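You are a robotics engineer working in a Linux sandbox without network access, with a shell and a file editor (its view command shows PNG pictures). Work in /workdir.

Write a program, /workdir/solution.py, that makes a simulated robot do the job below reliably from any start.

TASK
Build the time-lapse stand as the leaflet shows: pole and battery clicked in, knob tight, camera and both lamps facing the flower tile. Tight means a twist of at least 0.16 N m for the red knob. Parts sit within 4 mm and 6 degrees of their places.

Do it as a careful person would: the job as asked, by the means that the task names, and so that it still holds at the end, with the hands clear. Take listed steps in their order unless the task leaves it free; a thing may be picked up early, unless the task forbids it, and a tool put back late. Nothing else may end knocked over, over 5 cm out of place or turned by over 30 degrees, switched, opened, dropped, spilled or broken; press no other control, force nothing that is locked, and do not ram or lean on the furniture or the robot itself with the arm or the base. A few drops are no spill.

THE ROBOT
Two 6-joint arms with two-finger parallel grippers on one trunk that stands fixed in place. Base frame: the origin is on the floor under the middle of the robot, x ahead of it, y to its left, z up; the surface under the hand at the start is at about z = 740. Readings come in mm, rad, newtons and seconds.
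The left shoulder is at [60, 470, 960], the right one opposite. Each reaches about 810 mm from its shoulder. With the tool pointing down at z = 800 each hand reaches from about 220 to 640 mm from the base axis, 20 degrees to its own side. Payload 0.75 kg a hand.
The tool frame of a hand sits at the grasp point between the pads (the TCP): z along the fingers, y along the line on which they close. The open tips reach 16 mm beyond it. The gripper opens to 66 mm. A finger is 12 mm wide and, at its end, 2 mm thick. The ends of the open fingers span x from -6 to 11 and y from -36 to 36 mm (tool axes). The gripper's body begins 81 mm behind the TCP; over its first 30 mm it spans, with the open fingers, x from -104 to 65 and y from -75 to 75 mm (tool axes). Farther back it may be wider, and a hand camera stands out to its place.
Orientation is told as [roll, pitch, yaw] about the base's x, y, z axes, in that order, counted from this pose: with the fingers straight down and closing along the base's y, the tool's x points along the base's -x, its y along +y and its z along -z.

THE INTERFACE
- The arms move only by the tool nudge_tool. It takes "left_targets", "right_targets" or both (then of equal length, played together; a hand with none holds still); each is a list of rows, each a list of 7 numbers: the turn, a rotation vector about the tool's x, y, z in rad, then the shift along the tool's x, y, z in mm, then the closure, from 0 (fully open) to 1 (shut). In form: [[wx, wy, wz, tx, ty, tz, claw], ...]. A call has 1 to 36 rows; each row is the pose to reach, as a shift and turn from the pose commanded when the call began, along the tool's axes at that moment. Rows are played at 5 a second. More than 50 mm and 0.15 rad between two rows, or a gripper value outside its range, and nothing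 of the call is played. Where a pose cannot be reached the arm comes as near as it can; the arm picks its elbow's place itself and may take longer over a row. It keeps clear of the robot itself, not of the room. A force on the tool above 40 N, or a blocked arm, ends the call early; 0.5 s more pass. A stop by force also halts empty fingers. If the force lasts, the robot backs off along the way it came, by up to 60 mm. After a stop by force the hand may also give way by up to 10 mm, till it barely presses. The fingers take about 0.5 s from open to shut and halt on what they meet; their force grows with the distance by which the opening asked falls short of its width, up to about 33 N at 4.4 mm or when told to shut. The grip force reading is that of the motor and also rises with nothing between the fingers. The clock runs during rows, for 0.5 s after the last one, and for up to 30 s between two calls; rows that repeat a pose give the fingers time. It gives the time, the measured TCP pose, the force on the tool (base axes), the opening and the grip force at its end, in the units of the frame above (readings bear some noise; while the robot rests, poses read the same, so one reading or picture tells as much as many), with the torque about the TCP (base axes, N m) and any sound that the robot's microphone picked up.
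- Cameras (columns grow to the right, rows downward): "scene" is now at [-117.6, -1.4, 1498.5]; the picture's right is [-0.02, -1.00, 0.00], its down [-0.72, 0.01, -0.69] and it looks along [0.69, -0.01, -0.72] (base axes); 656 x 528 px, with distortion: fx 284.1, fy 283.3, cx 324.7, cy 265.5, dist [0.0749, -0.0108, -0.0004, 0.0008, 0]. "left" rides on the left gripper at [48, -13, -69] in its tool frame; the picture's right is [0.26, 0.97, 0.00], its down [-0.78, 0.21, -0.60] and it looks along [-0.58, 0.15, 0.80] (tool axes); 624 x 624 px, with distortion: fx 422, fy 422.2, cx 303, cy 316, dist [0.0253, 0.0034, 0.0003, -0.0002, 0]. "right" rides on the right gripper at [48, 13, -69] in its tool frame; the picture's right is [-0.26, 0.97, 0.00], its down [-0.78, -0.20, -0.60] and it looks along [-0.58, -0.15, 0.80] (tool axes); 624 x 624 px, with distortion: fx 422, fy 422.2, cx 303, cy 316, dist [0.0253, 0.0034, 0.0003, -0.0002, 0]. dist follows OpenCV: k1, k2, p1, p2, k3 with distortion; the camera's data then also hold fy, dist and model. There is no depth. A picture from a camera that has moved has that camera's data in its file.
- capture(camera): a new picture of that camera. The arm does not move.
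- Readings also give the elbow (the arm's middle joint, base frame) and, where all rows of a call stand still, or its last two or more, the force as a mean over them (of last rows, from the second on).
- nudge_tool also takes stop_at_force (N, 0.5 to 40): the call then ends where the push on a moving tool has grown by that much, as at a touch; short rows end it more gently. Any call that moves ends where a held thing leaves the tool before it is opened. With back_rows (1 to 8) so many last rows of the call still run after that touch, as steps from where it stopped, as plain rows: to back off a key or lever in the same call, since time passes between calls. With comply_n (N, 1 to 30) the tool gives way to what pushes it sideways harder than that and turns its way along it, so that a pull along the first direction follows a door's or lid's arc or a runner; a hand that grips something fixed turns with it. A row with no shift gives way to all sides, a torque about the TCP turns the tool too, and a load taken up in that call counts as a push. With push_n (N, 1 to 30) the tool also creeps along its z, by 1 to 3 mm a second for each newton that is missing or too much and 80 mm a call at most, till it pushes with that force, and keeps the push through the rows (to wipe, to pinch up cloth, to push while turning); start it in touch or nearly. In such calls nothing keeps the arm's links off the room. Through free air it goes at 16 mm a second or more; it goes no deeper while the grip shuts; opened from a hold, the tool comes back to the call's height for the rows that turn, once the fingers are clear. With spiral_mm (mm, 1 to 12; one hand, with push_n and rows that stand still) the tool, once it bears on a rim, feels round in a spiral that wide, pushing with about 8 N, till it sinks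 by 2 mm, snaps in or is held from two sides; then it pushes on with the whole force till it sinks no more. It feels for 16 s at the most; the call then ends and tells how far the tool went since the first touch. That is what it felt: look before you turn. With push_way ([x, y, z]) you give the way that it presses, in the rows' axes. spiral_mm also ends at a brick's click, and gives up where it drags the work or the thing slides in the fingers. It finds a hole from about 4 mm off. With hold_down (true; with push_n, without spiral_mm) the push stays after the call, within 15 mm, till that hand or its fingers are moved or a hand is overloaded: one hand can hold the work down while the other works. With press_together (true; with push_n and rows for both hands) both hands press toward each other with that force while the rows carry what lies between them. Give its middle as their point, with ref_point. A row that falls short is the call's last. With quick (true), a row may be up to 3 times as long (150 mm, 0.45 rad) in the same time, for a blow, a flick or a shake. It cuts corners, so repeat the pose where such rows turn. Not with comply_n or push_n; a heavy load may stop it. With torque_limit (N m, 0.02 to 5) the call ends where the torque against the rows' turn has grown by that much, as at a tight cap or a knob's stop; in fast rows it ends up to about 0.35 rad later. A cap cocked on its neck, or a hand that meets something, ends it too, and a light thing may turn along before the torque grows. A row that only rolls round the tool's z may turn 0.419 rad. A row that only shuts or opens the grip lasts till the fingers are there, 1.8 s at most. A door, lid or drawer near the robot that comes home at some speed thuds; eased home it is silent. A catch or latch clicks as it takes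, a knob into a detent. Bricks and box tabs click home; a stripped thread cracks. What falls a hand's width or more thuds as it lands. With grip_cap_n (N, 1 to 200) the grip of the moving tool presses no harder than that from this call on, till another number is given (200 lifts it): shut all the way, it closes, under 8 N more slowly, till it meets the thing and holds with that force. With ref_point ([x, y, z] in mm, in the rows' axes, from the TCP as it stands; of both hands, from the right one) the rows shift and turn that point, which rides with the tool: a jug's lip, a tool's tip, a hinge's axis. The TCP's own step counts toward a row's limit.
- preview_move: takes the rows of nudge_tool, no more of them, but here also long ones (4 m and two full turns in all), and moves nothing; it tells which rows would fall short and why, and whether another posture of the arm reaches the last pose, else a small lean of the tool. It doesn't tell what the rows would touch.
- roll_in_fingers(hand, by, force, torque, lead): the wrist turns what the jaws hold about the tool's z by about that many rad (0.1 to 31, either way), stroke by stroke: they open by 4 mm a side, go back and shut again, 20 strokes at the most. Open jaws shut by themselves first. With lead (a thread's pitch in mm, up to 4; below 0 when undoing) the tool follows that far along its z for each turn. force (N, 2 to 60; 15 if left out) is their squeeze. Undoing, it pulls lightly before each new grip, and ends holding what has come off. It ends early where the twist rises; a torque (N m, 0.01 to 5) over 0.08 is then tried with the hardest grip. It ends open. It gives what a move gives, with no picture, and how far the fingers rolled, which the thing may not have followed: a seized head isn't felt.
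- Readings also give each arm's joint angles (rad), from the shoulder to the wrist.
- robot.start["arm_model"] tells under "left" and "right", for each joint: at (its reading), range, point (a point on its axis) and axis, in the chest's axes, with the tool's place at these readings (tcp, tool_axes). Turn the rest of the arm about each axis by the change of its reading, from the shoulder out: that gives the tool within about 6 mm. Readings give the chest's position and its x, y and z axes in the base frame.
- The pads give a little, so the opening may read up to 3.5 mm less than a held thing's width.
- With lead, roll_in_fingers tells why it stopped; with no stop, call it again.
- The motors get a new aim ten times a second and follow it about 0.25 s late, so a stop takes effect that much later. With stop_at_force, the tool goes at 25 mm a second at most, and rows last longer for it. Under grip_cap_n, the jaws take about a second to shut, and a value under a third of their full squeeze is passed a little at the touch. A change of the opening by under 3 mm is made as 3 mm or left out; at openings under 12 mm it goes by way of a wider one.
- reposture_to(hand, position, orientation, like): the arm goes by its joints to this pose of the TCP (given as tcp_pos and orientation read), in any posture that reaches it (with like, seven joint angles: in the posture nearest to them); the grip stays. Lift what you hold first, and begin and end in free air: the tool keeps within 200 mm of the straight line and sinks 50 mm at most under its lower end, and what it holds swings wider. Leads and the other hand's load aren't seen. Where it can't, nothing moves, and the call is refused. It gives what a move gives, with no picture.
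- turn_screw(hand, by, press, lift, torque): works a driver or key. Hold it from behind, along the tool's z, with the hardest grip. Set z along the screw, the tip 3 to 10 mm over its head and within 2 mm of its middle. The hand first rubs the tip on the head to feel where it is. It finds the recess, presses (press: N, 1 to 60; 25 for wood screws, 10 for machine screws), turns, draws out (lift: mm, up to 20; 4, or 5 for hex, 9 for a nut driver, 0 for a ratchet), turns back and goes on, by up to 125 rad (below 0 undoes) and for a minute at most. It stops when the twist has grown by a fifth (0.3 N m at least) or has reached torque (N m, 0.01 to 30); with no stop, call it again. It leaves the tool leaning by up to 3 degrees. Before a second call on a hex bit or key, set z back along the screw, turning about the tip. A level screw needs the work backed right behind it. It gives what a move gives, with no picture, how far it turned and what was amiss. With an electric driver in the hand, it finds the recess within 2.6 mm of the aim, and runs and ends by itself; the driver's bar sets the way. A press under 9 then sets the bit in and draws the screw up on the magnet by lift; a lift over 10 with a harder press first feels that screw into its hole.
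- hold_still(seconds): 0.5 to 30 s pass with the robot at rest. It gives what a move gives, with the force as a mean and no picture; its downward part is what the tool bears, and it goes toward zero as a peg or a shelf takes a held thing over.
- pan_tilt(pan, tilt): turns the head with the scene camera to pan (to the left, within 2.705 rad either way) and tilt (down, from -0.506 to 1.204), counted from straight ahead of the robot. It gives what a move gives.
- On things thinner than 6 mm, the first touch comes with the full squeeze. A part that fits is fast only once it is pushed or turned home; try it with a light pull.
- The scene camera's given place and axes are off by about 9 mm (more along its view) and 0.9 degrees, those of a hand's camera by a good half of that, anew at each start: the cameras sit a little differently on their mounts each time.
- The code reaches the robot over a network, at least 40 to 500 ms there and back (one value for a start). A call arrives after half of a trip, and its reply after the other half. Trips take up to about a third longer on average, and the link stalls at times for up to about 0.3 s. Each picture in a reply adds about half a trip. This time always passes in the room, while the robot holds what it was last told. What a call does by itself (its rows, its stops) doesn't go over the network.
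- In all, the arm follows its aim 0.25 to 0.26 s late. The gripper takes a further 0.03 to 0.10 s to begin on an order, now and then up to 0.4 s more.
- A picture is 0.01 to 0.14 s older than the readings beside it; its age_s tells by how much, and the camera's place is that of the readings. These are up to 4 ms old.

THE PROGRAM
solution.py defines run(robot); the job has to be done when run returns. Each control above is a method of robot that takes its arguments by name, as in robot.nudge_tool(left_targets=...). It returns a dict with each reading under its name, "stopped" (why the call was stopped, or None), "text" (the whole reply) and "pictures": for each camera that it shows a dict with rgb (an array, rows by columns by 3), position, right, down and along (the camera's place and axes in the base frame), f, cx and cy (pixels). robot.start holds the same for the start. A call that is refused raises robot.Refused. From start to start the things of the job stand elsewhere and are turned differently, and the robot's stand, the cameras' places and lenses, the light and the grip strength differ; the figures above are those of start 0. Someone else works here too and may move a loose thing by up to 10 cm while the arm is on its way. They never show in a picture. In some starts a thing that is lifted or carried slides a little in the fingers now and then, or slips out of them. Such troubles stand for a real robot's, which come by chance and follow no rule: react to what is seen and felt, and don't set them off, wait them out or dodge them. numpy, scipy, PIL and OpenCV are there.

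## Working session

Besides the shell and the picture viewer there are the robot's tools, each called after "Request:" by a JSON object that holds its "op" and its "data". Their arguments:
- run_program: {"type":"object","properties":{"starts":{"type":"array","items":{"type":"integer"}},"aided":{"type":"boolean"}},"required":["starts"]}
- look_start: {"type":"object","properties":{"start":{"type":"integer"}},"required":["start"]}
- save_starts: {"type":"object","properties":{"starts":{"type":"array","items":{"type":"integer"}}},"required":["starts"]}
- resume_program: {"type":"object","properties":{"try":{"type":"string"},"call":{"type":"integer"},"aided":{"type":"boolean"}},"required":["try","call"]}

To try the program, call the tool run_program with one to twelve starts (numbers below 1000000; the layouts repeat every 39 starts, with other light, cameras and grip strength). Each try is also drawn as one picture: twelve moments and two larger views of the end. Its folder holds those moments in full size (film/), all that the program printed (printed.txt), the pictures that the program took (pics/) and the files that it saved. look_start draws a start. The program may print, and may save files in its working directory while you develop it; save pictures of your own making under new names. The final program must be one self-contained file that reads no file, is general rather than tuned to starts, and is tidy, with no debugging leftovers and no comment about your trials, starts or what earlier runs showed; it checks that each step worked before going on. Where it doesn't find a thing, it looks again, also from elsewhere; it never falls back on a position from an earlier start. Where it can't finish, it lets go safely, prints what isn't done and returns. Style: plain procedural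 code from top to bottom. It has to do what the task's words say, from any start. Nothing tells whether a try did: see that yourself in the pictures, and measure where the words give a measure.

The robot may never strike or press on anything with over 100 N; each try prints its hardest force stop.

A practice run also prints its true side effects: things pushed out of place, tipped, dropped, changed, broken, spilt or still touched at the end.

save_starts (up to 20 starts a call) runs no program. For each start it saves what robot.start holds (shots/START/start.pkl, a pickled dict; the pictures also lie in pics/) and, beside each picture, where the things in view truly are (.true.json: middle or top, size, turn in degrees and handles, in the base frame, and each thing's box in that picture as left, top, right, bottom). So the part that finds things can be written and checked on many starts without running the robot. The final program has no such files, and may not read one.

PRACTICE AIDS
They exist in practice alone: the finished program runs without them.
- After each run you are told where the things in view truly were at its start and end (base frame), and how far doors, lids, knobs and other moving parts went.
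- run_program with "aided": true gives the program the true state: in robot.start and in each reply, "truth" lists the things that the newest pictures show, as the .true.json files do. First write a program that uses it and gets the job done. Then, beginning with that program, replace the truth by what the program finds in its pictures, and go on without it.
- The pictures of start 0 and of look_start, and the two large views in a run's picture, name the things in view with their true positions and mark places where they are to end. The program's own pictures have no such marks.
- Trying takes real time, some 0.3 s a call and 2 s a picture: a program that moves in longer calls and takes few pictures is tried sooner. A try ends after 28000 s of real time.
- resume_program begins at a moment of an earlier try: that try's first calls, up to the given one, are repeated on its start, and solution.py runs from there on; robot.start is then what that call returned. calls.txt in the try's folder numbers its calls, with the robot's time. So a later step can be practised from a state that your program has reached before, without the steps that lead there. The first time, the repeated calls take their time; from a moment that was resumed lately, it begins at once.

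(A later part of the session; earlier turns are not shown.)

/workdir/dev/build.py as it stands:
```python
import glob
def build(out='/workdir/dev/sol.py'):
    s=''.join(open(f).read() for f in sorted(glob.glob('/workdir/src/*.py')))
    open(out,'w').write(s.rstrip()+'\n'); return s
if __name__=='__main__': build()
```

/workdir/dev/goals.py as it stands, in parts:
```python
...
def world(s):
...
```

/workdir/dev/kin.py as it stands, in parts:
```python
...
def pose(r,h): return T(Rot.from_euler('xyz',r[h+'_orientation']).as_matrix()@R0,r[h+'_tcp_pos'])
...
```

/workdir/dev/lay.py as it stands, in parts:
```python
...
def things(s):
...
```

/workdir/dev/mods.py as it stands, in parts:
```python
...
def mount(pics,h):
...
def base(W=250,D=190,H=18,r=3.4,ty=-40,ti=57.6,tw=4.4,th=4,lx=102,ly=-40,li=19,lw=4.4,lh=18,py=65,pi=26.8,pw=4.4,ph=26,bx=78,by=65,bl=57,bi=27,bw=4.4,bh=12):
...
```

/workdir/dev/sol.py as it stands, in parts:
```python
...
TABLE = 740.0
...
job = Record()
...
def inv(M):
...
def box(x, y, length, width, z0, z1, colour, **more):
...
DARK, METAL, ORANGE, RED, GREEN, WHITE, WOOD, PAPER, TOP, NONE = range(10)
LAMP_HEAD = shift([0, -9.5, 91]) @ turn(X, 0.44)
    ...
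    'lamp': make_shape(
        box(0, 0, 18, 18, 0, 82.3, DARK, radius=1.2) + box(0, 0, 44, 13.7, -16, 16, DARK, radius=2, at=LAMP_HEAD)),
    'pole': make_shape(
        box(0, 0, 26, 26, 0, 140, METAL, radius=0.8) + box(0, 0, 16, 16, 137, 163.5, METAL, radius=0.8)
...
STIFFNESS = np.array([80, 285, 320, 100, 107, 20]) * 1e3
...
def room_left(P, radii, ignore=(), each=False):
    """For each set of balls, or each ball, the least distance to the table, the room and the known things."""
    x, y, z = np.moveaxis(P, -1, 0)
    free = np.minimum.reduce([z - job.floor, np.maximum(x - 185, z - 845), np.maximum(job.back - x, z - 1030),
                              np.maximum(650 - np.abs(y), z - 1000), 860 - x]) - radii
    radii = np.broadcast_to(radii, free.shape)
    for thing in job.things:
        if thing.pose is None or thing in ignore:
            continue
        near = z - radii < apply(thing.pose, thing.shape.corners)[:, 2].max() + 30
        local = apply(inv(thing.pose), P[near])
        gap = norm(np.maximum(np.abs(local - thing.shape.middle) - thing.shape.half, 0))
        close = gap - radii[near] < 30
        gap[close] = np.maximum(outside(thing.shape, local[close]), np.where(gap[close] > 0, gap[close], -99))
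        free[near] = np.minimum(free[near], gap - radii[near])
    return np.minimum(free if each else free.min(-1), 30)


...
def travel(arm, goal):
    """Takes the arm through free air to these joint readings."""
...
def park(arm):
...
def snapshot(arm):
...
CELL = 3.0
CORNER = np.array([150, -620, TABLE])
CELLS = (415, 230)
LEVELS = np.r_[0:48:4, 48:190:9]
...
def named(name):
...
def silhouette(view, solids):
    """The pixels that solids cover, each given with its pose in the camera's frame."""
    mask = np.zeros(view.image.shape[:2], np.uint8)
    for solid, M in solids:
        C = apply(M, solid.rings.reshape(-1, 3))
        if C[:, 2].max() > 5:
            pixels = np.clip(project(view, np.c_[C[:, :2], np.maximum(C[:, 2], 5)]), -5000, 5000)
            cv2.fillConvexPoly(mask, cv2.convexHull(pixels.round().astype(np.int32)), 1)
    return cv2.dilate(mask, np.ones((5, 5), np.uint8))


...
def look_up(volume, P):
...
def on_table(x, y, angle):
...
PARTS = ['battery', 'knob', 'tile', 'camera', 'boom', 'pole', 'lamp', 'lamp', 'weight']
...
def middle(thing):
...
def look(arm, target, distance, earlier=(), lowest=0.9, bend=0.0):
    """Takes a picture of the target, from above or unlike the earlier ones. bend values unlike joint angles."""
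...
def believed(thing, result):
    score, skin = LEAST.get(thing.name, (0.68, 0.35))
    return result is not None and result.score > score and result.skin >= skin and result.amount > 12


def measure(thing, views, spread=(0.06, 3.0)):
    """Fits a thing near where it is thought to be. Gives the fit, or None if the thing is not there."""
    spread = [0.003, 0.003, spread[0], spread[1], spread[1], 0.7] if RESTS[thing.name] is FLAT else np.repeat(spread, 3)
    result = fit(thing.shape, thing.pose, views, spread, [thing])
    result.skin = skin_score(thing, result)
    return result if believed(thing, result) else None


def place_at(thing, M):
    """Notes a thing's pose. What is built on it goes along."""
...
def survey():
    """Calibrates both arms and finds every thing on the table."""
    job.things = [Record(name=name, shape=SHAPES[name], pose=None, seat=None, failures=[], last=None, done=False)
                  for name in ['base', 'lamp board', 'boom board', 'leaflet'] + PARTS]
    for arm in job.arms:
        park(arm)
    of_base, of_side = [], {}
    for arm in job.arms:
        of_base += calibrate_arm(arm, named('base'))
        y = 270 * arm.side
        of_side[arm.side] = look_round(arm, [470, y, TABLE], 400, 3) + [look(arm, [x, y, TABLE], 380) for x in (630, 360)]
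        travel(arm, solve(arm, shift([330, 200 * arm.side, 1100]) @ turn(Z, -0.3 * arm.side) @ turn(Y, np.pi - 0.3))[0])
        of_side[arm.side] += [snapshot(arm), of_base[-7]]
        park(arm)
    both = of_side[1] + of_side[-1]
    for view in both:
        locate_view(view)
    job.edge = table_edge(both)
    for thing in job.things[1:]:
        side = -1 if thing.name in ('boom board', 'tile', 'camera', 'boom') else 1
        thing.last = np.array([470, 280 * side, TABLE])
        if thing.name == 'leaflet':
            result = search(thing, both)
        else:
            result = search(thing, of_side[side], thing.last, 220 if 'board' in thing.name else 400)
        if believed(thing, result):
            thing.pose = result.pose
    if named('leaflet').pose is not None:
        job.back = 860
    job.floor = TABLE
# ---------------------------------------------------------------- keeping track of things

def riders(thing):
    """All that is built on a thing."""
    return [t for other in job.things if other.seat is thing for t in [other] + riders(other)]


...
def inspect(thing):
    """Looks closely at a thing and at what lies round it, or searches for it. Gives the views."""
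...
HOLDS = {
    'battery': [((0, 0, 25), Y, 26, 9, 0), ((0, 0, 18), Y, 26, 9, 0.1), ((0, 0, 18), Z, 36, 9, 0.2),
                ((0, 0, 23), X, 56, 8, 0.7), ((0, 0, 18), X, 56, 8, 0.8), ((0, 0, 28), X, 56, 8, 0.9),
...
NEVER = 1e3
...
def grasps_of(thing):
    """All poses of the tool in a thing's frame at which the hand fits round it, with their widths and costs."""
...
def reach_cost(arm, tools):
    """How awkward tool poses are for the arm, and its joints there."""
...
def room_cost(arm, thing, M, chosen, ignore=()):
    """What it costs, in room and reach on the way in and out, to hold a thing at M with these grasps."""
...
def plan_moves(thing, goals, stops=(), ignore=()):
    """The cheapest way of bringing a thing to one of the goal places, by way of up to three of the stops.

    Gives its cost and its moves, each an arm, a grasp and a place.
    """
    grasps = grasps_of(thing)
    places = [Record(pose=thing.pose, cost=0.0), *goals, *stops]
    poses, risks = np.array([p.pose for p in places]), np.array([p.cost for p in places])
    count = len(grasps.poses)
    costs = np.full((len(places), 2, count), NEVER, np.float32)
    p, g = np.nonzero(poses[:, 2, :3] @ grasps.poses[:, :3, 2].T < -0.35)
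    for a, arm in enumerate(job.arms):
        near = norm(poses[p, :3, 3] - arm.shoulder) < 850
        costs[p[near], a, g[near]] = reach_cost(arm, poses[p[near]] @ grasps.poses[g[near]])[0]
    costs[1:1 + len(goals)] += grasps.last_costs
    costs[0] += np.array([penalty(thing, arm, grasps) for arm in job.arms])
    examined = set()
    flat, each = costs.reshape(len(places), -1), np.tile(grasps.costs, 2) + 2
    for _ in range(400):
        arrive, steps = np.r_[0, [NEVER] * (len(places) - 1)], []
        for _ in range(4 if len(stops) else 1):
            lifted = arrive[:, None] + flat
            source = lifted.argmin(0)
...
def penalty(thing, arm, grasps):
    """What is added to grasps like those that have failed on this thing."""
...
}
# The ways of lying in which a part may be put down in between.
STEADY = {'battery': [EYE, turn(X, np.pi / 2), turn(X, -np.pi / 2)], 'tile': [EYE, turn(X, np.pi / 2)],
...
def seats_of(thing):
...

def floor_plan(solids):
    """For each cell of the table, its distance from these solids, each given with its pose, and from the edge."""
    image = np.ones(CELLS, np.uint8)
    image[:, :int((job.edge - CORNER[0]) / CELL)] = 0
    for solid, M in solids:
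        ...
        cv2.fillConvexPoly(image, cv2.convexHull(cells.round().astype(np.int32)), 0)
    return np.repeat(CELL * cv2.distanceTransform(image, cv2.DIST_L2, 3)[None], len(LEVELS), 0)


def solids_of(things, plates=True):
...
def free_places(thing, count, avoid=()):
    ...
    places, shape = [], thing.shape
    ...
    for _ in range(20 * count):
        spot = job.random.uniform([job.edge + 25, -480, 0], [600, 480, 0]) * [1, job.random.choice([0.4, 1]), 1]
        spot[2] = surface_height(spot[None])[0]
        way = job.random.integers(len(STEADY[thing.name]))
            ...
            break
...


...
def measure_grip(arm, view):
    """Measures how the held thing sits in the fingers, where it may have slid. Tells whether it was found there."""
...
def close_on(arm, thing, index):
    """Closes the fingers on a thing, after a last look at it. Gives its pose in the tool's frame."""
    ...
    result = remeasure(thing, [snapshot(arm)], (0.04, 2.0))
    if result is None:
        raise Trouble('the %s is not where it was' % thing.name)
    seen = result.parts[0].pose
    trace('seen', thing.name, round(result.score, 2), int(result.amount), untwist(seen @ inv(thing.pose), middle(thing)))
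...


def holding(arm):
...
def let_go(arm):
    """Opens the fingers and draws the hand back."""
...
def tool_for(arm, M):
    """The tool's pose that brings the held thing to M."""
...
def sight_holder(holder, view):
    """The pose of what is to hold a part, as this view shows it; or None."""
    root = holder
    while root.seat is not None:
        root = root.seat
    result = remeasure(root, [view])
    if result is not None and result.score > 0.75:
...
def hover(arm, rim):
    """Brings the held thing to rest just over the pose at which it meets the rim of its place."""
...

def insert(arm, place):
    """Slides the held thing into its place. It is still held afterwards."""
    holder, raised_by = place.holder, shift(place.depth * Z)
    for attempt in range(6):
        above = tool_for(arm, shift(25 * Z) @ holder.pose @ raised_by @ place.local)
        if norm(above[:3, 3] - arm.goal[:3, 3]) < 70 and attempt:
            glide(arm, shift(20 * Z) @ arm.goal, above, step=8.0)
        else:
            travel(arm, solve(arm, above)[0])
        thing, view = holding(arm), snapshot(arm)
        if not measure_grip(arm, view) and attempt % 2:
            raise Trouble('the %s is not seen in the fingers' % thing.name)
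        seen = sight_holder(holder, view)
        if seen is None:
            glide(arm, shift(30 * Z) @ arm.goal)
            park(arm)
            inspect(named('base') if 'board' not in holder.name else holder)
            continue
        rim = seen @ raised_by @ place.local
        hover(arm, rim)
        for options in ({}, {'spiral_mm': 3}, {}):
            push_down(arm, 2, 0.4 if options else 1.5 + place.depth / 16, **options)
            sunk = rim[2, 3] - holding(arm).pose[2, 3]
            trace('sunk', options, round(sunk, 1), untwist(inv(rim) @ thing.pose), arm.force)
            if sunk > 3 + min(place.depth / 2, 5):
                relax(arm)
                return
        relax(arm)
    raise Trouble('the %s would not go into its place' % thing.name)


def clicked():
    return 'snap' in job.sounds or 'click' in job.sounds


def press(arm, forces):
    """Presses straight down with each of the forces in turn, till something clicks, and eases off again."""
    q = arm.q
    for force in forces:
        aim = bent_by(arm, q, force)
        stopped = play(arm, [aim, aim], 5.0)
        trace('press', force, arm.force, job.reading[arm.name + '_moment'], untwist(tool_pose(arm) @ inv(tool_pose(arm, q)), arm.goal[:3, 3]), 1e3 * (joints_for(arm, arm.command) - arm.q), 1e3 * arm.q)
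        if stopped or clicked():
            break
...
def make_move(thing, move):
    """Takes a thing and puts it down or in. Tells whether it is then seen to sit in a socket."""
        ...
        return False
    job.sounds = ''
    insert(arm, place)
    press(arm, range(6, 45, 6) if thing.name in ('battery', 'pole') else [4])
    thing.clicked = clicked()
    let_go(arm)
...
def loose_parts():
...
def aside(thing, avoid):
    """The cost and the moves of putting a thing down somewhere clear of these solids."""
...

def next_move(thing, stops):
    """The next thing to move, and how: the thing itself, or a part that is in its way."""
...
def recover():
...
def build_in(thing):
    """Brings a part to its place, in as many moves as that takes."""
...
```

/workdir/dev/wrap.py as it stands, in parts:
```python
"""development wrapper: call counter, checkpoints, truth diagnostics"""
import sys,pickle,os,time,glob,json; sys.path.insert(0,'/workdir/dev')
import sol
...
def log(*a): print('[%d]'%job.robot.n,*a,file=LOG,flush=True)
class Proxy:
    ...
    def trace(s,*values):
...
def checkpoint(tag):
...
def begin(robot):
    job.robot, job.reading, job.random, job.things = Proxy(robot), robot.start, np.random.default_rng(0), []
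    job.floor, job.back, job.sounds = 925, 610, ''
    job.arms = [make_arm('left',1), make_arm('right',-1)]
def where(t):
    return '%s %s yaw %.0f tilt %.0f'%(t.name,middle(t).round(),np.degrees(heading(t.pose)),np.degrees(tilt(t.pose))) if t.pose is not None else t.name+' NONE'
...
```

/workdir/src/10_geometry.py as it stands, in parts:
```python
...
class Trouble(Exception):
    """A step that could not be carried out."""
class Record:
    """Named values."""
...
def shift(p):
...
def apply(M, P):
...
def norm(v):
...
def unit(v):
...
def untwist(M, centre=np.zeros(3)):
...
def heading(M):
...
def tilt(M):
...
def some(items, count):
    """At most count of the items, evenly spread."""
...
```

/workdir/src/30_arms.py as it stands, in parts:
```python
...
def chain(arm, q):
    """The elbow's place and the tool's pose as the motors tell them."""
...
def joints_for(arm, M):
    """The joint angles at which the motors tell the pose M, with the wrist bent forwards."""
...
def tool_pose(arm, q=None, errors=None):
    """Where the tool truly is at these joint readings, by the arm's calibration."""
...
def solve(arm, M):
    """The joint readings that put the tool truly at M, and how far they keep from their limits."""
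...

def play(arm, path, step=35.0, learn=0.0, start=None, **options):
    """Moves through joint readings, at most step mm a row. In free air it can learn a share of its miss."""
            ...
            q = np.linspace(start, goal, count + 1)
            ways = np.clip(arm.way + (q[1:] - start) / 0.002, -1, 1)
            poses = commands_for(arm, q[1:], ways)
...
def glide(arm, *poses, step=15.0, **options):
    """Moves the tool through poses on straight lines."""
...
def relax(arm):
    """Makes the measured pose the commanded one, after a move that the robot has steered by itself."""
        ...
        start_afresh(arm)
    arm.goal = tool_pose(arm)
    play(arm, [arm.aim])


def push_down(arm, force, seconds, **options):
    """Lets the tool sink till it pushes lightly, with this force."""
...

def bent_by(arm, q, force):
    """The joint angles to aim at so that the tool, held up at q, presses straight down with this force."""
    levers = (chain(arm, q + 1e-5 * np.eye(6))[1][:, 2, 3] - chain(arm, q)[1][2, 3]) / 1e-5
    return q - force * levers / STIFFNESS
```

View /tmp/a.png

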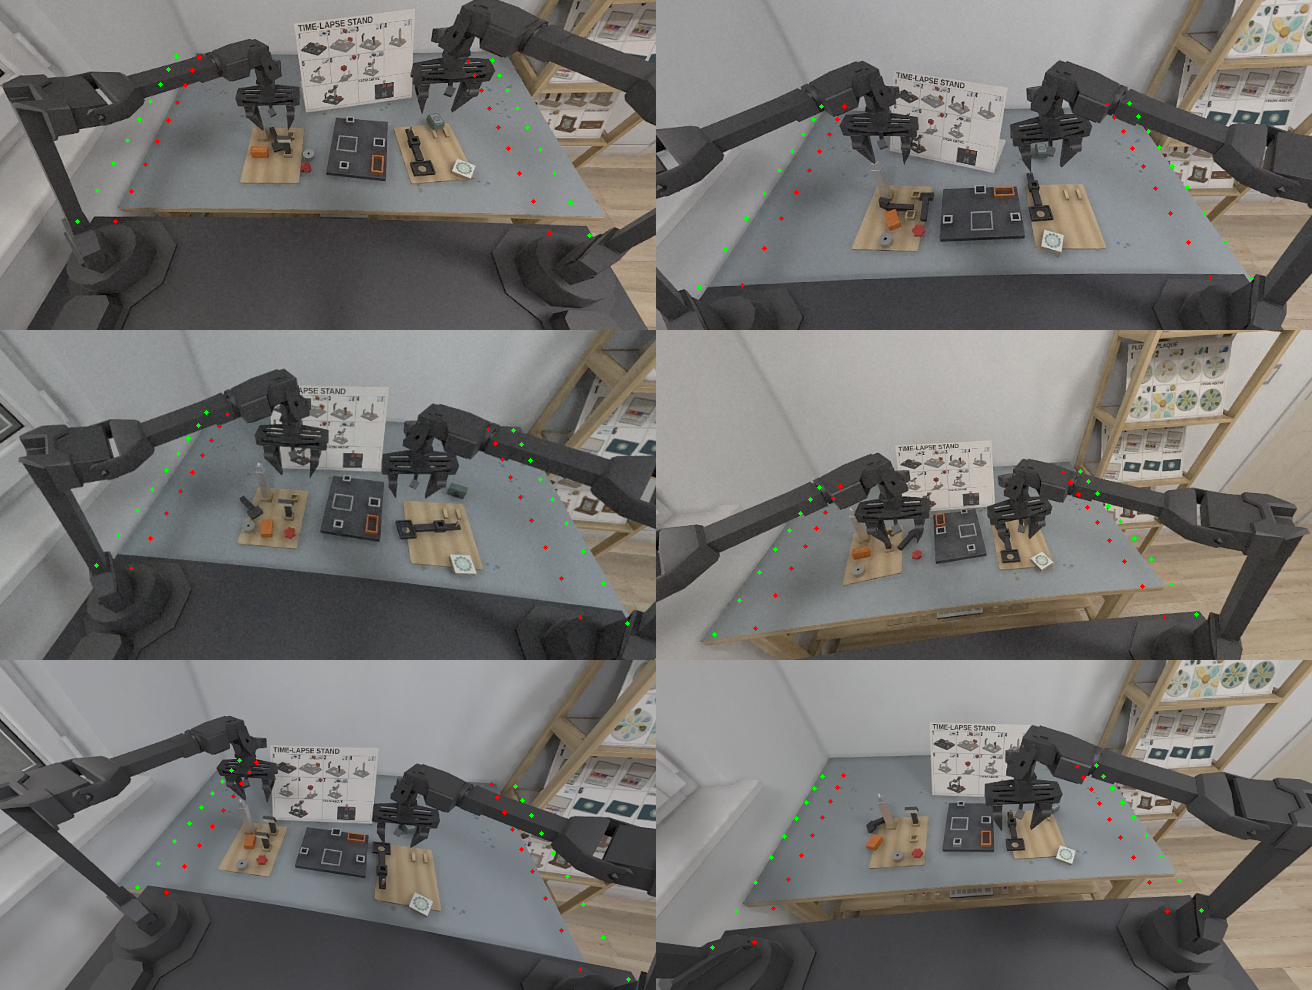

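```bash
cd /workdir; cat > dev/ed.py <<'E'
def ed(name,*pairs):
    import glob
    p=glob.glob('/workdir/src/'+name+'*')[0] if name[0].isdigit() else '/workdir/'+name; s=open(p).read()
    for a,b in zip(pairs[::2],pairs[1::2]):
        if isinstance(a,tuple):
            i=s.index(a[0]); j=s.index(a[1],i) if a[1] else len(s); s=s[:i]+b+s[j:]
        else:
            assert s.count(a)==1,(name,s.count(a),a); s=s.replace(a,b)
    open(p,'w').write(s)
E
cat > src/85_walking.py <<'E'


# ---------------------------------------------------------------- drawing the base nearer

# Points of the base as complex numbers: the sockets by which it can be pulled, the places that the hands have to
# reach, with the distance from a shoulder up to which that is easy, and its outline.
HANDLES = np.array([65j, 102 - 40j, -102 - 40j])
WORK, EASY = np.array([65j, 117j, 78 + 65j, 102 - 40j, -102 - 40j, -40j]), np.array([530, 590, 590, 590, 590, 590])
OUTLINE = np.concatenate([np.linspace(a, b, 9) for a, b in ((125 + 95j, 95j - 125), (95j - 125, -125 - 95j))] * 2)
OUTLINE[18:] *= -1


def spots(centre, angle, points):
    P = centre[..., None] + np.exp(1j * angle)[..., None] * points
    return np.stack([P.real, P.imag, np.full(P.shape, TABLE)], -1)


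def shoulder_distance(P):
    return np.minimum(*[norm((P - arm.shoulder)[..., :2]) for arm in job.arms])


def remoteness(centre, angle):
    """How hard the work is to reach with the base here. Turning it far from how it stood counts, too."""
    beyond = np.maximum(shoulder_distance(spots(centre, angle, WORK)) - EASY, 0) / 40
    turned = np.abs(np.angle(np.exp(1j * (angle - job.first_heading))))
    return (beyond ** 1.5).sum(-1) + 60 * np.maximum(turned - 0.3, 0)


def pulls(centre, angle, cost, fixed, loose):
    """Where straight pulls at each handle take the base from each given place, step by step, and what they cost."""
    ways = np.exp(2j * np.pi * np.arange(36) / 36)
    centre, angle, cost, handle, way = np.broadcast_arrays(*[a[:, None, None] for a in (centre, angle, cost)],
                                                           HANDLES[:, None], ways)
    least = np.minimum(look_up(fixed, spots(centre, angle, OUTLINE)), 9)
    cost = cost + 0.6 + (np.maximum(shoulder_distance(spots(centre, angle, handle[..., None]))[..., 0] - 600, 0) / 60) ** 2
    steps, hits = [], np.zeros((len(loose),) + cost.shape, bool)
    for _ in range(24):
        lever = handle * np.exp(1j * angle)
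        angle = angle + 10 * (lever.conj() * way).imag / (np.abs(lever) ** 2 + 80 ** 2)
        centre = centre + lever + 10 * way - handle * np.exp(1j * angle)
        P = spots(centre, angle, OUTLINE)
        cost = cost + 0.01 + NEVER * (look_up(fixed, P) < least - 2).any(-1)
        hits |= np.array([(look_up(gaps, P) < 12).any(-1) for gaps in loose], bool).reshape(hits.shape)
        steps.append((centre, angle, cost + 1.5 * hits.sum(0)))
    return [np.stack(values, -1) for values in zip(*steps)]


def plan_pull(base):
    """The first of up to two pulls that make the work easier to reach: arm, grasp and the base's way; or None."""
    centre, angle = np.array([complex(*base.pose[:2, 3])]), heading(base.pose)[None]
    fixed = floor_plan(solids_of([t for t in job.things if t.name not in PARTS and t is not base]))
    loose = [floor_plan(solids_of([t]), False) for t in loose_parts()
             if t.seat is None and norm(middle(t) - middle(base)) < 330]
    centres, angles, costs = [a[0] for a in pulls(centre, angle, np.zeros(1), fixed, loose)]
    totals = (costs + remoteness(centres, angles)).ravel()
    tried = np.unique(np.r_[np.argsort(totals)[:30], some(np.flatnonzero(costs.ravel() < NEVER), 150)])
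    further = pulls(*[a.ravel()[tried] for a in (centres, angles, costs)], fixed, loose)
    totals[tried] = np.minimum(totals[tried], (further[2] + remoteness(*further[:2])).reshape(len(tried), -1).min(1))
    grasps, barred = grasps_of(base), {}
    for best in np.argsort(totals)[:300]:
        if totals[best] > remoteness(centre, angle)[0] - 0.5:
            break
        h, w, last = np.unravel_index(best, costs.shape)
        way = np.array([on_table(c.real, c.imag, a) for c, a in zip(centres[h, w, :last + 1], angles[h, w])])
        chosen = np.flatnonzero(np.abs(grasps.poses[:, 0, 3] - HANDLES[h].real) < 40)
        options = []
        for arm in job.arms:
            cost = reach_cost(arm, np.r_[base.pose[None], way][:, None] @ grasps.poses[chosen])[0].max(0)
            if (h, arm.name) not in barred:
                barred[h, arm.name] = room_cost(arm, base, base.pose, chosen) + penalty(base, arm, grasps)[chosen]
            cost += barred[h, arm.name]
            if cost.min() < NEVER:
                cost[cost < NEVER] += room_cost(arm, base, way[-1], chosen[cost < NEVER], riders(base))
            options.append(Record(cost=cost.min(), arm=arm, grasp=chosen[cost.argmin()], way=way))
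        pull = min(options, key=lambda option: option.cost)
        if pull.cost < 5:
            trace('pull', base, remoteness(centre, angle)[0], totals[best], h, pull.arm.name, pull.cost, way[-1][:2, 3], np.degrees(heading(way[-1])))
            return pull
    return None


def drag(base, pull):
    """Slides the base along a way by one of its sockets, with as much force as it takes to keep to that way."""
    arm, planned = pull.arm, base.pose
    grip = close_on(arm, base, pull.grasp)
    tools = base.pose @ inv(planned) @ pull.way @ inv(grip)
    tools[:, 2, 3] += arm.goal[2, 3] - tools[0, 2, 3]
    force = 3 * unit(tools[0, :3, 3] - arm.goal[:3, 3])
    for M in [*tools[1::2], *[tools[-1]] * 3]:
        for _ in range(4):
            stopped = play(arm, [bent_by(arm, solve(arm, M)[0], force)], 8.0)
            behind = (M - tool_pose(arm))[:3, 3] * [1, 1, 0]
            trace('drag', force, behind, (M - tool_pose(arm))[2, 3], arm.force, arm.opening)
            force = force + 0.15 * behind
            if stopped or norm(behind) < 12 or norm(force) > 18:
                break
        if stopped or norm(force) > 18:
            break
    M = tool_pose(arm) @ grip
    place_at(base, on_table(*M[:2, 3], heading(M)))
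    ease(arm)
    let_go(arm)


def bring_near(base):
    """Draws the base towards the robot till the hands reach all of it, moving aside what lies in its way."""
    for _ in range(9):
        pull = plan_pull(base)
        if pull is None:
            return
        swept = [(base.shape.solids[0], M) for M in pull.way]
        gaps = floor_plan(swept, False)
        in_way = [t for t in loose_parts() if t.seat is None and look_up(gaps, apply(t.pose, t.shape.points)).min() < 10]
        try:
            if in_way:
                set_aside(min(in_way, key=lambda t: aside(t, swept)[0]), swept)
            else:
                drag(base, pull)
        except Trouble as trouble:
            trace('TROUBLE', trouble)
            base.failures.append((pull.arm, pull.grasp))
            recover()
        inspect(base)
E
python - <<'E'
import sys; sys.path.insert(0,'/workdir/dev')
from ed import ed
ed('20',"""box(0, 0, 18, 18, 0, 82.3, DARK, radius=1.2) + box(0, 0, 44, 13.7, -16, 16, DARK, radius=2, at=LAMP_HEAD)),""",
"""box(0, 0, 18, 18, 0, 82.3, DARK, radius=1.2) + box(0, 0, 44, 13.7, -16, 16, DARK, radius=2, at=LAMP_HEAD)
        + box(0, -5.4, 41, 3, -14.5, 14.5, NONE, at=LAMP_HEAD, drawn=False)),""")
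ed('30',('def bent_by',None),'''def bent_by(arm, q, force):
    """The joint angles to aim at so that the tool, held at q, pushes with this force."""
    levers = (chain(arm, q + 1e-5 * np.eye(6))[1] - chain(arm, q)[1])[:, :3, 3] / 1e-5
    return q + levers @ force / STIFFNESS


def ease(arm):
    """Takes the force off the tool where it stands."""
    arm.goal, arm.way, arm.trim = tool_pose(arm), np.zeros(6), np.zeros(6)
    arm.aim, aim = arm.q, arm.aim
    play(arm, [arm.q], 10.0, start=aim, coasting=True)
''','''    arm.goal = tool_pose(arm)
    play(arm, [arm.aim])
''','''    ease(arm)
''','def play(arm, path, step=35.0, learn=0.0, start=None, **options):','def play(arm, path, step=35.0, learn=0.0, start=None, coasting=False, **options):',
"ways = np.clip(arm.way + (q[1:] - start) / 0.002, -1, 1)","ways = np.clip(arm.way + (q[1:] - start) / 0.002, -1, 1) * (not coasting)",
"""    arm.goal, arm.way, arm.trim = tool_pose(arm), np.zeros(6), np.zeros(6)
    arm.aim, aim = arm.q, arm.aim
    play(arm, [arm.q], 10.0, start=aim, coasting=True)
""","""    arm.goal, arm.trim = tool_pose(arm), np.zeros(6)
    play(arm, [arm.q], 10.0, coasting=True)
""")
ed('40',"np.maximum(650 - np.abs(y), z - 1000), 860 - x])","job.width - np.abs(y - job.centre), 860 - x])")
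ed('64',"""    job.floor = TABLE
""","""    if all(t.pose is not None for t in job.things[1:3]):
        job.centre, job.width = (middle(job.things[1]) + middle(job.things[2]))[1] / 2, 650
    job.floor, job.first_heading = TABLE, heading(named('base').pose)
""","""    return result is not None and result.score > score and result.skin >= skin and result.amount > 12
""","""    return (result is not None and result.amount > 12 and result.score > score
            and (result.skin >= skin or result.score > 0.88 and result.amount > 40))
""","""    return result if believed(thing, result) else None
""","""    job.last_fit = (result.score, result.skin, result.amount)
    return result if believed(thing, result) else None
""")
ed('70',"""    'battery': [((0, 0, 25)""","""    'base': [((0, 65, 39), axis, 36.1, 8, 0) for axis in (X, Y)]
            + [((x, -40, 32), axis, 28.1, 7, 0) for x in (-102, 102) for axis in (X, Y)],
    'battery': [((0, 0, 25)""",
"""        costs[p[near], a, g[near]] = reach_cost(arm, poses[p[near]] @ grasps.poses[g[near]])[0]
""","""        tools = poses[p[near]] @ grasps.poses[g[near]]
        blind = 4 * np.maximum(tools[:, 2, :3] @ arm.mount[:3, 2] + 0.55, 0)
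        costs[p[near], a, g[near]] = reach_cost(arm, tools)[0] + blind * sockets[p[near]]
""","""    count = len(grasps.poses)
""","""    count, sockets = len(grasps.poses), np.array([p.holder is not None for p in places])
""","Record(pose=thing.pose, cost=0.0)","Record(pose=thing.pose, holder=None, cost=0.0)")
ed('72',('def floor_plan','    for solid, M in solids'),'''def floor_plan(solids, edge=True):
    """For each cell over the table, its distance from these solids, each given with its pose, and from the edge."""
    image = np.ones(CELLS, np.uint8)
    image[:, :edge * int((job.edge - CORNER[0]) / CELL)] = 0
''',"np.repeat(CELL * cv2.distanceTransform(image, cv2.DIST_L2, 3)[None], len(LEVELS), 0)","np.broadcast_to(CELL * cv2.distanceTransform(image, cv2.DIST_L2, 3), (len(LEVELS), *CELLS))",
"job.random.uniform([job.edge + 25, -480, 0], [600, 480, 0]) * [1, job.random.choice([0.4, 1]), 1]","""job.random.uniform([job.edge + 25, -480, 0], [600, 480, 0]) * [1, job.random.choice([0.4, 1]), 1]
        spot[1] += job.centre / 2""")
ed('80',"""    if result is None:
        raise Trouble('the %s is not where""","""    if result is None:
        trace('last fit', job.last_fit)
        raise Trouble('the %s is not where""",
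"aim = bent_by(arm, q, force)","aim = bent_by(arm, q, -force * Z)",
"""    arm.goal = tool_pose(arm)
    play(arm, [arm.q], 10.0)
""","""    ease(arm)
""",
", untwist(tool_pose(arm) @ inv(tool_pose(arm, q)), arm.goal[:3, 3]), 1e3 * (joints_for(arm, arm.command) - arm.q), 1e3 * arm.q)",", untwist(tool_pose(arm) @ inv(tool_pose(arm, q)), arm.goal[:3, 3]))",
('def insert(arm','def clicked'),'''def insert(arm, place):
    """Slides the held thing into its place, and presses it home if it has a catch. It is still held afterwards."""
    holder, raised_by = place.holder, shift(place.depth * Z)
    for attempt in range(6):
        above = tool_for(arm, shift(25 * Z) @ holder.pose @ raised_by @ place.local)
        if attempt and norm(above[:3, 3] - arm.goal[:3, 3]) < 70:
            glide(arm, shift(20 * Z) @ arm.goal, above, step=8.0)
        else:
            travel(arm, solve(arm, above)[0])
        thing, view = holding(arm), snapshot(arm)
        if not measure_grip(arm, view) and attempt % 2:
            raise Trouble('the %s is not seen in the fingers' % thing.name)
        seen = sight_holder(holder, view)
        if seen is None:
            seen = sight_holder(holder, look(arm, apply(holder.pose, place.local[:3, 3]), 260))
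            if seen is None:
                park(arm)
                inspect(root_of(holder))
                continue
            travel(arm, solve(arm, tool_for(arm, shift(25 * Z) @ seen @ raised_by @ place.local))[0])
        rim, caught = seen @ raised_by @ place.local, thing.name in CATCHES
        enough = 3.2 if caught and place.depth < 15 else min(0.8 * place.depth, 8)
        hover(arm, rim)
        for options in ({}, {'spiral_mm': 3}, {}):
            push_down(arm, 2, 0.4 if options else 1.5 + place.depth / 16, **options)
            sunk = rim[2, 3] - holding(arm).pose[2, 3]
            trace('sunk', options, round(sunk, 1), untwist(inv(rim) @ thing.pose), arm.force)
            if sunk > enough:
                break
        relax(arm)
        if sunk > enough:
            job.sounds = ''
            press(arm, rim[2, 3] - place.depth + 1.5, range(6, 45, 6) if caught else (2, 5, 9))
            if clicked() or rim[2, 3] - holding(arm).pose[2, 3] > place.depth - 4:
                return
    raise Trouble('the %s would not go into its place' % thing.name)


''',
('def press(arm','        if stopped or clicked'),'''def press(arm, height, forces):
    """Presses straight down with each of the forces in turn, till the held thing clicks or is as low as this."""
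    q = arm.q
    for force in forces:
        if arm.held is None or arm.held.name not in CATCHES and arm.held.pose[2, 3] < height:
            break
        aim = bent_by(arm, q, -force * Z)
        stopped = play(arm, [aim, aim], 5.0)
        trace('press', force, arm.force, job.reading[arm.name + '_moment'], untwist(tool_pose(arm) @ inv(tool_pose(arm, q)), arm.goal[:3, 3]))
''',
'''    job.sounds = ''
    insert(arm, place)
    press(arm, range(6, 45, 6) if thing.name in ('battery', 'pole') else [4])
''','''    insert(arm, place)
''',
'''    root = holder
    while root.seat is not None:
        root = root.seat
''','''    root = root_of(holder)
''')
ed('66','def riders(thing):','''def root_of(thing):
    return thing if thing.seat is None else root_of(thing.seat)


def riders(thing):''')
ed('72',"# The ways of lying","CATCHES = ('battery', 'pole')\n# The ways of lying")
ed('90',"def next_move(",'''def set_aside(thing, avoid):
    inspect(thing)
    moves = aside(thing, avoid)[1]
    if not moves:
        raise Trouble('the %s cannot be moved aside' % thing.name)
    make_move(thing, moves[0])


def next_move(''')
ed('dev/wrap.py',"925, 610, ''\n","925, 610, ''\n    job.centre, job.width = 0, 590\n")
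E
python dev/build.py
cat > dev/walk1.py <<'E'
from goals import *
job.centre,job.width=0,650
job.robot=Proxy.__new__(Proxy); job.robot.n=0
for s in range(39):
    world(s); b=named('base'); job.first_heading=heading(b.pose); t0=time.time()
    job.edge=min((200,250,300),key=lambda e:abs(e+208-(named('lamp board').pose[0,3]+named('boom board').pose[0,3])/2)); job.centre=(named('lamp board').pose[1,3]+named('boom board').pose[1,3])/2
    o='%2d e%d (%d,%d|%d)'%(s,job.edge,*b.pose[:2,3],np.degrees(heading(b.pose)))
    for k in range(6):
        p=plan_pull(b)
        if p is None: break
        b.pose=p.way[-1]; o+=' %s%d>(%d,%d|%d)'%(p.arm.name[0],np.degrees(np.pi-tilt(grasps_of(b).poses[p.grasp])),*b.pose[:2,3],np.degrees(heading(b.pose)))
    t1=time.time()-t0; c=costs(); k=named('knob').pose[:2,3]
    print(o,'%ds D%d '%(t1,min(norm(k-a.shoulder[:2]) for a in job.arms)),' '.join('%.0f'%min(x,99) for x,t in c),flush=True)
E
cd dev; python walk1.py
```

```text
 0 e200 (415,-11|-89) r37>(316,-20|-96) 1s D547  1 1 1 1 1 1 1 2 1
 1 e300 (563,-59|-88) r15>(554,-75|-90) r52>(404,-75|-90) 2s D567  1 1 1 1 1 1 1 2 2
 2 e300 (569,42|-88) r30>(497,19|-126) l22>(466,69|-96) l37>(400,85|-90) 3s D558  1 1 1 1 1 1 1 2 1
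 3 e200 (445,58|-87) l37>(338,63|-75) 1s D518  1 1 1 1 1 1 1 2 1
 4 e300 (502,-65|-95) r0>(492,-92|-92) r37>(412,-90|-93) 2s D560  1 1 1 1 1 1 1 2 1
 5 e200 (473,-13|176) l7>(383,-1|-168) 1s D526  1 2 1 1 1 1 1 2 1
 6 e200 (492,27|-89) l7>(471,57|-83) l37>(333,48|-76) 2s D527  1 1 1 1 1 1 1 2 1
 7 e250 (453,-27|-4) r45>(389,1|-6) 1s D526  1 2 1 1 1 1 1 2 1
 8 e250 (541,-85|0) r7>(497,-67|-23) r7>(390,-109|-1) 2s D539  1 1 1 1 1 1 1 2 1
 9 e300 (528,129|-179) l7>(534,109|-162) l0>(434,152|179) 2s D534  1 1 1 1 1 1 1 2 1
10 e200 (464,85|158) l0>(417,120|162) 1s D531  1 1 1 1 1 1 1 2 1
11 e200 (443,-82|7) r0>(369,-108|0) 1s D527  1 1 1 1 1 1 1 2 1Traceback (most recent call last):
  File "/workdir/dev/walk1.py", line 6, in <module>
    job.edge=min((200,250,300),key=lambda e:abs(e+208-(named('lamp board').pose[0,3]+named('boom board').pose[0,3])/2)); job.centre=(named('lamp board').pose[1,3]+named('boom board').pose[1,3])/2
             ~~~^^^^^^^^^^^^^^^^^^^^^^^^^^^^^^^^^^^^^^^^^^^^^^^^^^^^^^^^^^^^^^^^^^^^^^^^^^^^^^^^^^^^^^^^^^^^^^^^^^^^^^^
  File "/workdir/dev/walk1.py", line 6, in <lambda>
    job.edge=min((200,250,300),key=lambda e:abs(e+208-(named('lamp board').pose[0,3]+named('boom board').pose[0,3])/2)); job.centre=(named('lamp board').pose[1,3]+named('boom board').pose[1,3])/2
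                                                       ~~~~~~~~~~~~~~~~~~~~~~~~^^^^^
TypeError: 'NoneType' object is not subscriptable
```

```bash
cd /workdir/dev; python - <<'E'
s=open('walk1.py').read()
s=s.replace("    job.edge=min","    if s<12: continue\n    if named('lamp board').pose is None: named('lamp board').pose=shift([0,530,0])@named('boom board').pose\n    if named('boom board').pose is None: named('boom board').pose=shift([0,-530,0])@named('lamp board').pose\n    job.edge=min")
open('walk1.py','w').write(s)
E
python walk1.py; cd ..; cat > solution.py <<'E'
import sys; sys.path.insert(0,'/workdir/dev')
from wrap import *
def run(robot):
    begin(robot); survey(); checkpoint('survey')
    for t in job.things: log(where(t))
    bring_near(named('base')); checkpoint('walk')
    for i,name in enumerate(['battery','tile','lamp','lamp','pole','boom']):
        t=next(t for t in job.things if t.name==name and not t.done)
        build_in(t)
        if name=='pole': t.pose=seats_of(t)[0].pose
        checkpoint('%d%s'%(i,name))
E
```

```text
12 e250 (526,-55|-19) r15>(416,-56|-20) r29>(386,-13|-3) 2s D533  1 2 1 1 1 1 1 2 1
13 e300 (592,24|4) l45>(480,37|-26) l22>(439,123|5) 2s D467  1 2 2 1 1 1 1 2 1
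14 e250 (475,-12|-92) l7>(412,-7|-51) r7>(381,-21|-81) r29>(349,-38|-89) 2s D558  1 1 1 1 1 1 1 2 2
15 e300 (523,-55|-89) l29>(474,-66|-50) r7>(420,-97|-95) 2s D561  1 1 1 1 1 1 1 2 1
16 e200 (411,-62|-88) r29>(342,-69|-92) 1s D528  1 1 1 1 1 1 1 2 1
17 e200 (481,-67|172) r7>(342,-20|-176) 1s D479  1 2 1 1 1 1 1 2 1
18 e200 (457,56|-94) l37>(348,68|-88) 1s D533  1 1 1 1 1 1 1 2 1
19 e200 (408,10|-88) r0>(357,-49|-104) 1s D541  1 1 1 1 1 1 1 2 1
20 e250 (503,37|-89) l7>(492,65|-90) l45>(352,65|-90) 2s D540  1 1 1 1 1 1 1 2 1
21 e200 (423,45|-89) l29>(334,52|-83) 1s D531  1 1 1 1 1 1 1 2 1
22 e250 (485,-90|173) r15>(422,-73|-177) r0>(395,-99|168) 2s D445  1 2 1 1 1 1 1 2 1
23 e200 (444,34|-91) l45>(326,44|-81) 1s D531  1 1 1 1 1 1 1 2 1
24 e200 (430,-19|-92) r37>(323,-25|-102) 1s D539  1 1 1 1 1 1 1 2 1
25 e250 (522,-59|-84) r7>(508,-74|-92) r45>(368,-71|-94) 2s D542  1 1 1 1 1 1 1 2 1
26 e250 (482,59|-2) l15>(408,52|-13) l7>(386,96|2) 2s D447  1 2 1 1 1 1 1 2 1
27 e250 (473,-55|-89) r45>(353,-55|-89) 1s D548  1 1 1 1 1 1 1 2 1
28 e250 (459,46|-92) l45>(360,56|-85) 1s D548  1 1 1 1 1 1 1 2 1
29 e250 (535,-23|179) l22>(391,16|-173) 1s D541  1 2 1 1 1 1 1 2 1
30 e200 (458,95|-89) l0>(421,148|-80) 1s D526  1 1 1 1 1 1 1 2 1
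31 e250 (510,-7|-89) r15>(501,-23|-91) l22>(474,3|-79) r15>(453,-28|-91) r45>(353,-27|-92) 3s D567  1 1 1 1 1 1 1 2 2
32 e300 (506,2|-89) r15>(488,-2|-103) r45>(400,32|-89) 2s D596  1 2 1 1 1 1 1 2 3
33 e200 (459,-60|94) 0s D525  1 3 1 1 1 1 1 3 1
34 e300 (561,-72|-9) r15>(502,-63|-23) r7>(431,-98|0) 2s D573  2 1 1 1 1 1 1 2 1
35 e300 (556,-13|175) l30>(444,11|-171) 1s D574  1 2 1 2 1 1 1 3 1
36 e200 (483,-37|-175) r7>(369,0|-176) 1s D512  1 2 1 1 1 1 1 2 1
37 e250 (492,-45|-172) r15>(394,-24|-170) 1s D514  1 2 1 2 1 1 1 3 1
38 e250 (473,95|-89) l37>(390,110|-76) 1s D522  1 1 1 1 1 1 1 2 1
```

Request:
{"op": "run_program", "data": {"starts": [1]}}

```text
start 1: the program ran to its end; ended at 822 s after 483 calls; force stops 1, the hardest at 44 N; side effects: none; picture: runs/041_start1/film.png
truly, at the start (base frame, mm): stand base middle [563.0, -59.0, 763.0], turned -88.0 degrees; flower tile middle [539.0, -420.0, 753.0], turned -53.0 degrees; camera boom middle [460.0, -323.0, 765.0], turned -92.0 degrees; counterweight middle [425.0, 220.0, 756.0], turned -66.0 degrees; little camera middle [639.0, -369.0, 758.0], turned 70.0 degrees; little lamp middle [525.0, 202.0, 755.0], turned 107.0 degrees; little lamp middle [533.0, 138.0, 755.0], turned -91.0 degrees; orange battery middle [509.0, 261.0, 764.0], turned -76.0 degrees; square pole middle [586.0, 280.0, 833.0], turned -76.0 degrees; red knob middle [458.0, 151.0, 758.0], turned -76.0 degrees; boom and camera board middle [508.0, -315.0, 748.0], turned -90.0 degrees; pole and lamp board middle [529.0, 219.0, 750.0], turned -76.0 degrees
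truly, at the end (base frame, mm): stand base middle [408.0, -70.0, 763.0], turned -90.0 degrees; flower tile middle [368.0, -70.0, 768.0], turned 90.0 degrees; camera boom middle [441.0, -71.0, 918.0], turned -90.0 degrees; counterweight middle [425.0, 220.0, 756.0], turned -66.0 degrees; little camera middle [639.0, -369.0, 758.0], turned 70.0 degrees; little lamp middle [368.0, 26.0, 814.0], turned 0.0 degrees; little lamp middle [368.0, -165.0, 814.0], turned -179.0 degrees; orange battery middle [473.0, -148.0, 778.0], turned 89.0 degrees; square pole middle [473.0, -70.0, 847.0], turned -90.0 degrees; red knob middle [458.0, 151.0, 758.0], turned -76.0 degrees; boom and camera board middle [508.0, -315.0, 748.0], turned -90.0 degrees; pole and lamp board middle [529.0, 219.0, 750.0], turned -76.0 degrees; camera stand leaflet middle [831.0, -136.0, 873.0], turned -83.0 degrees
```

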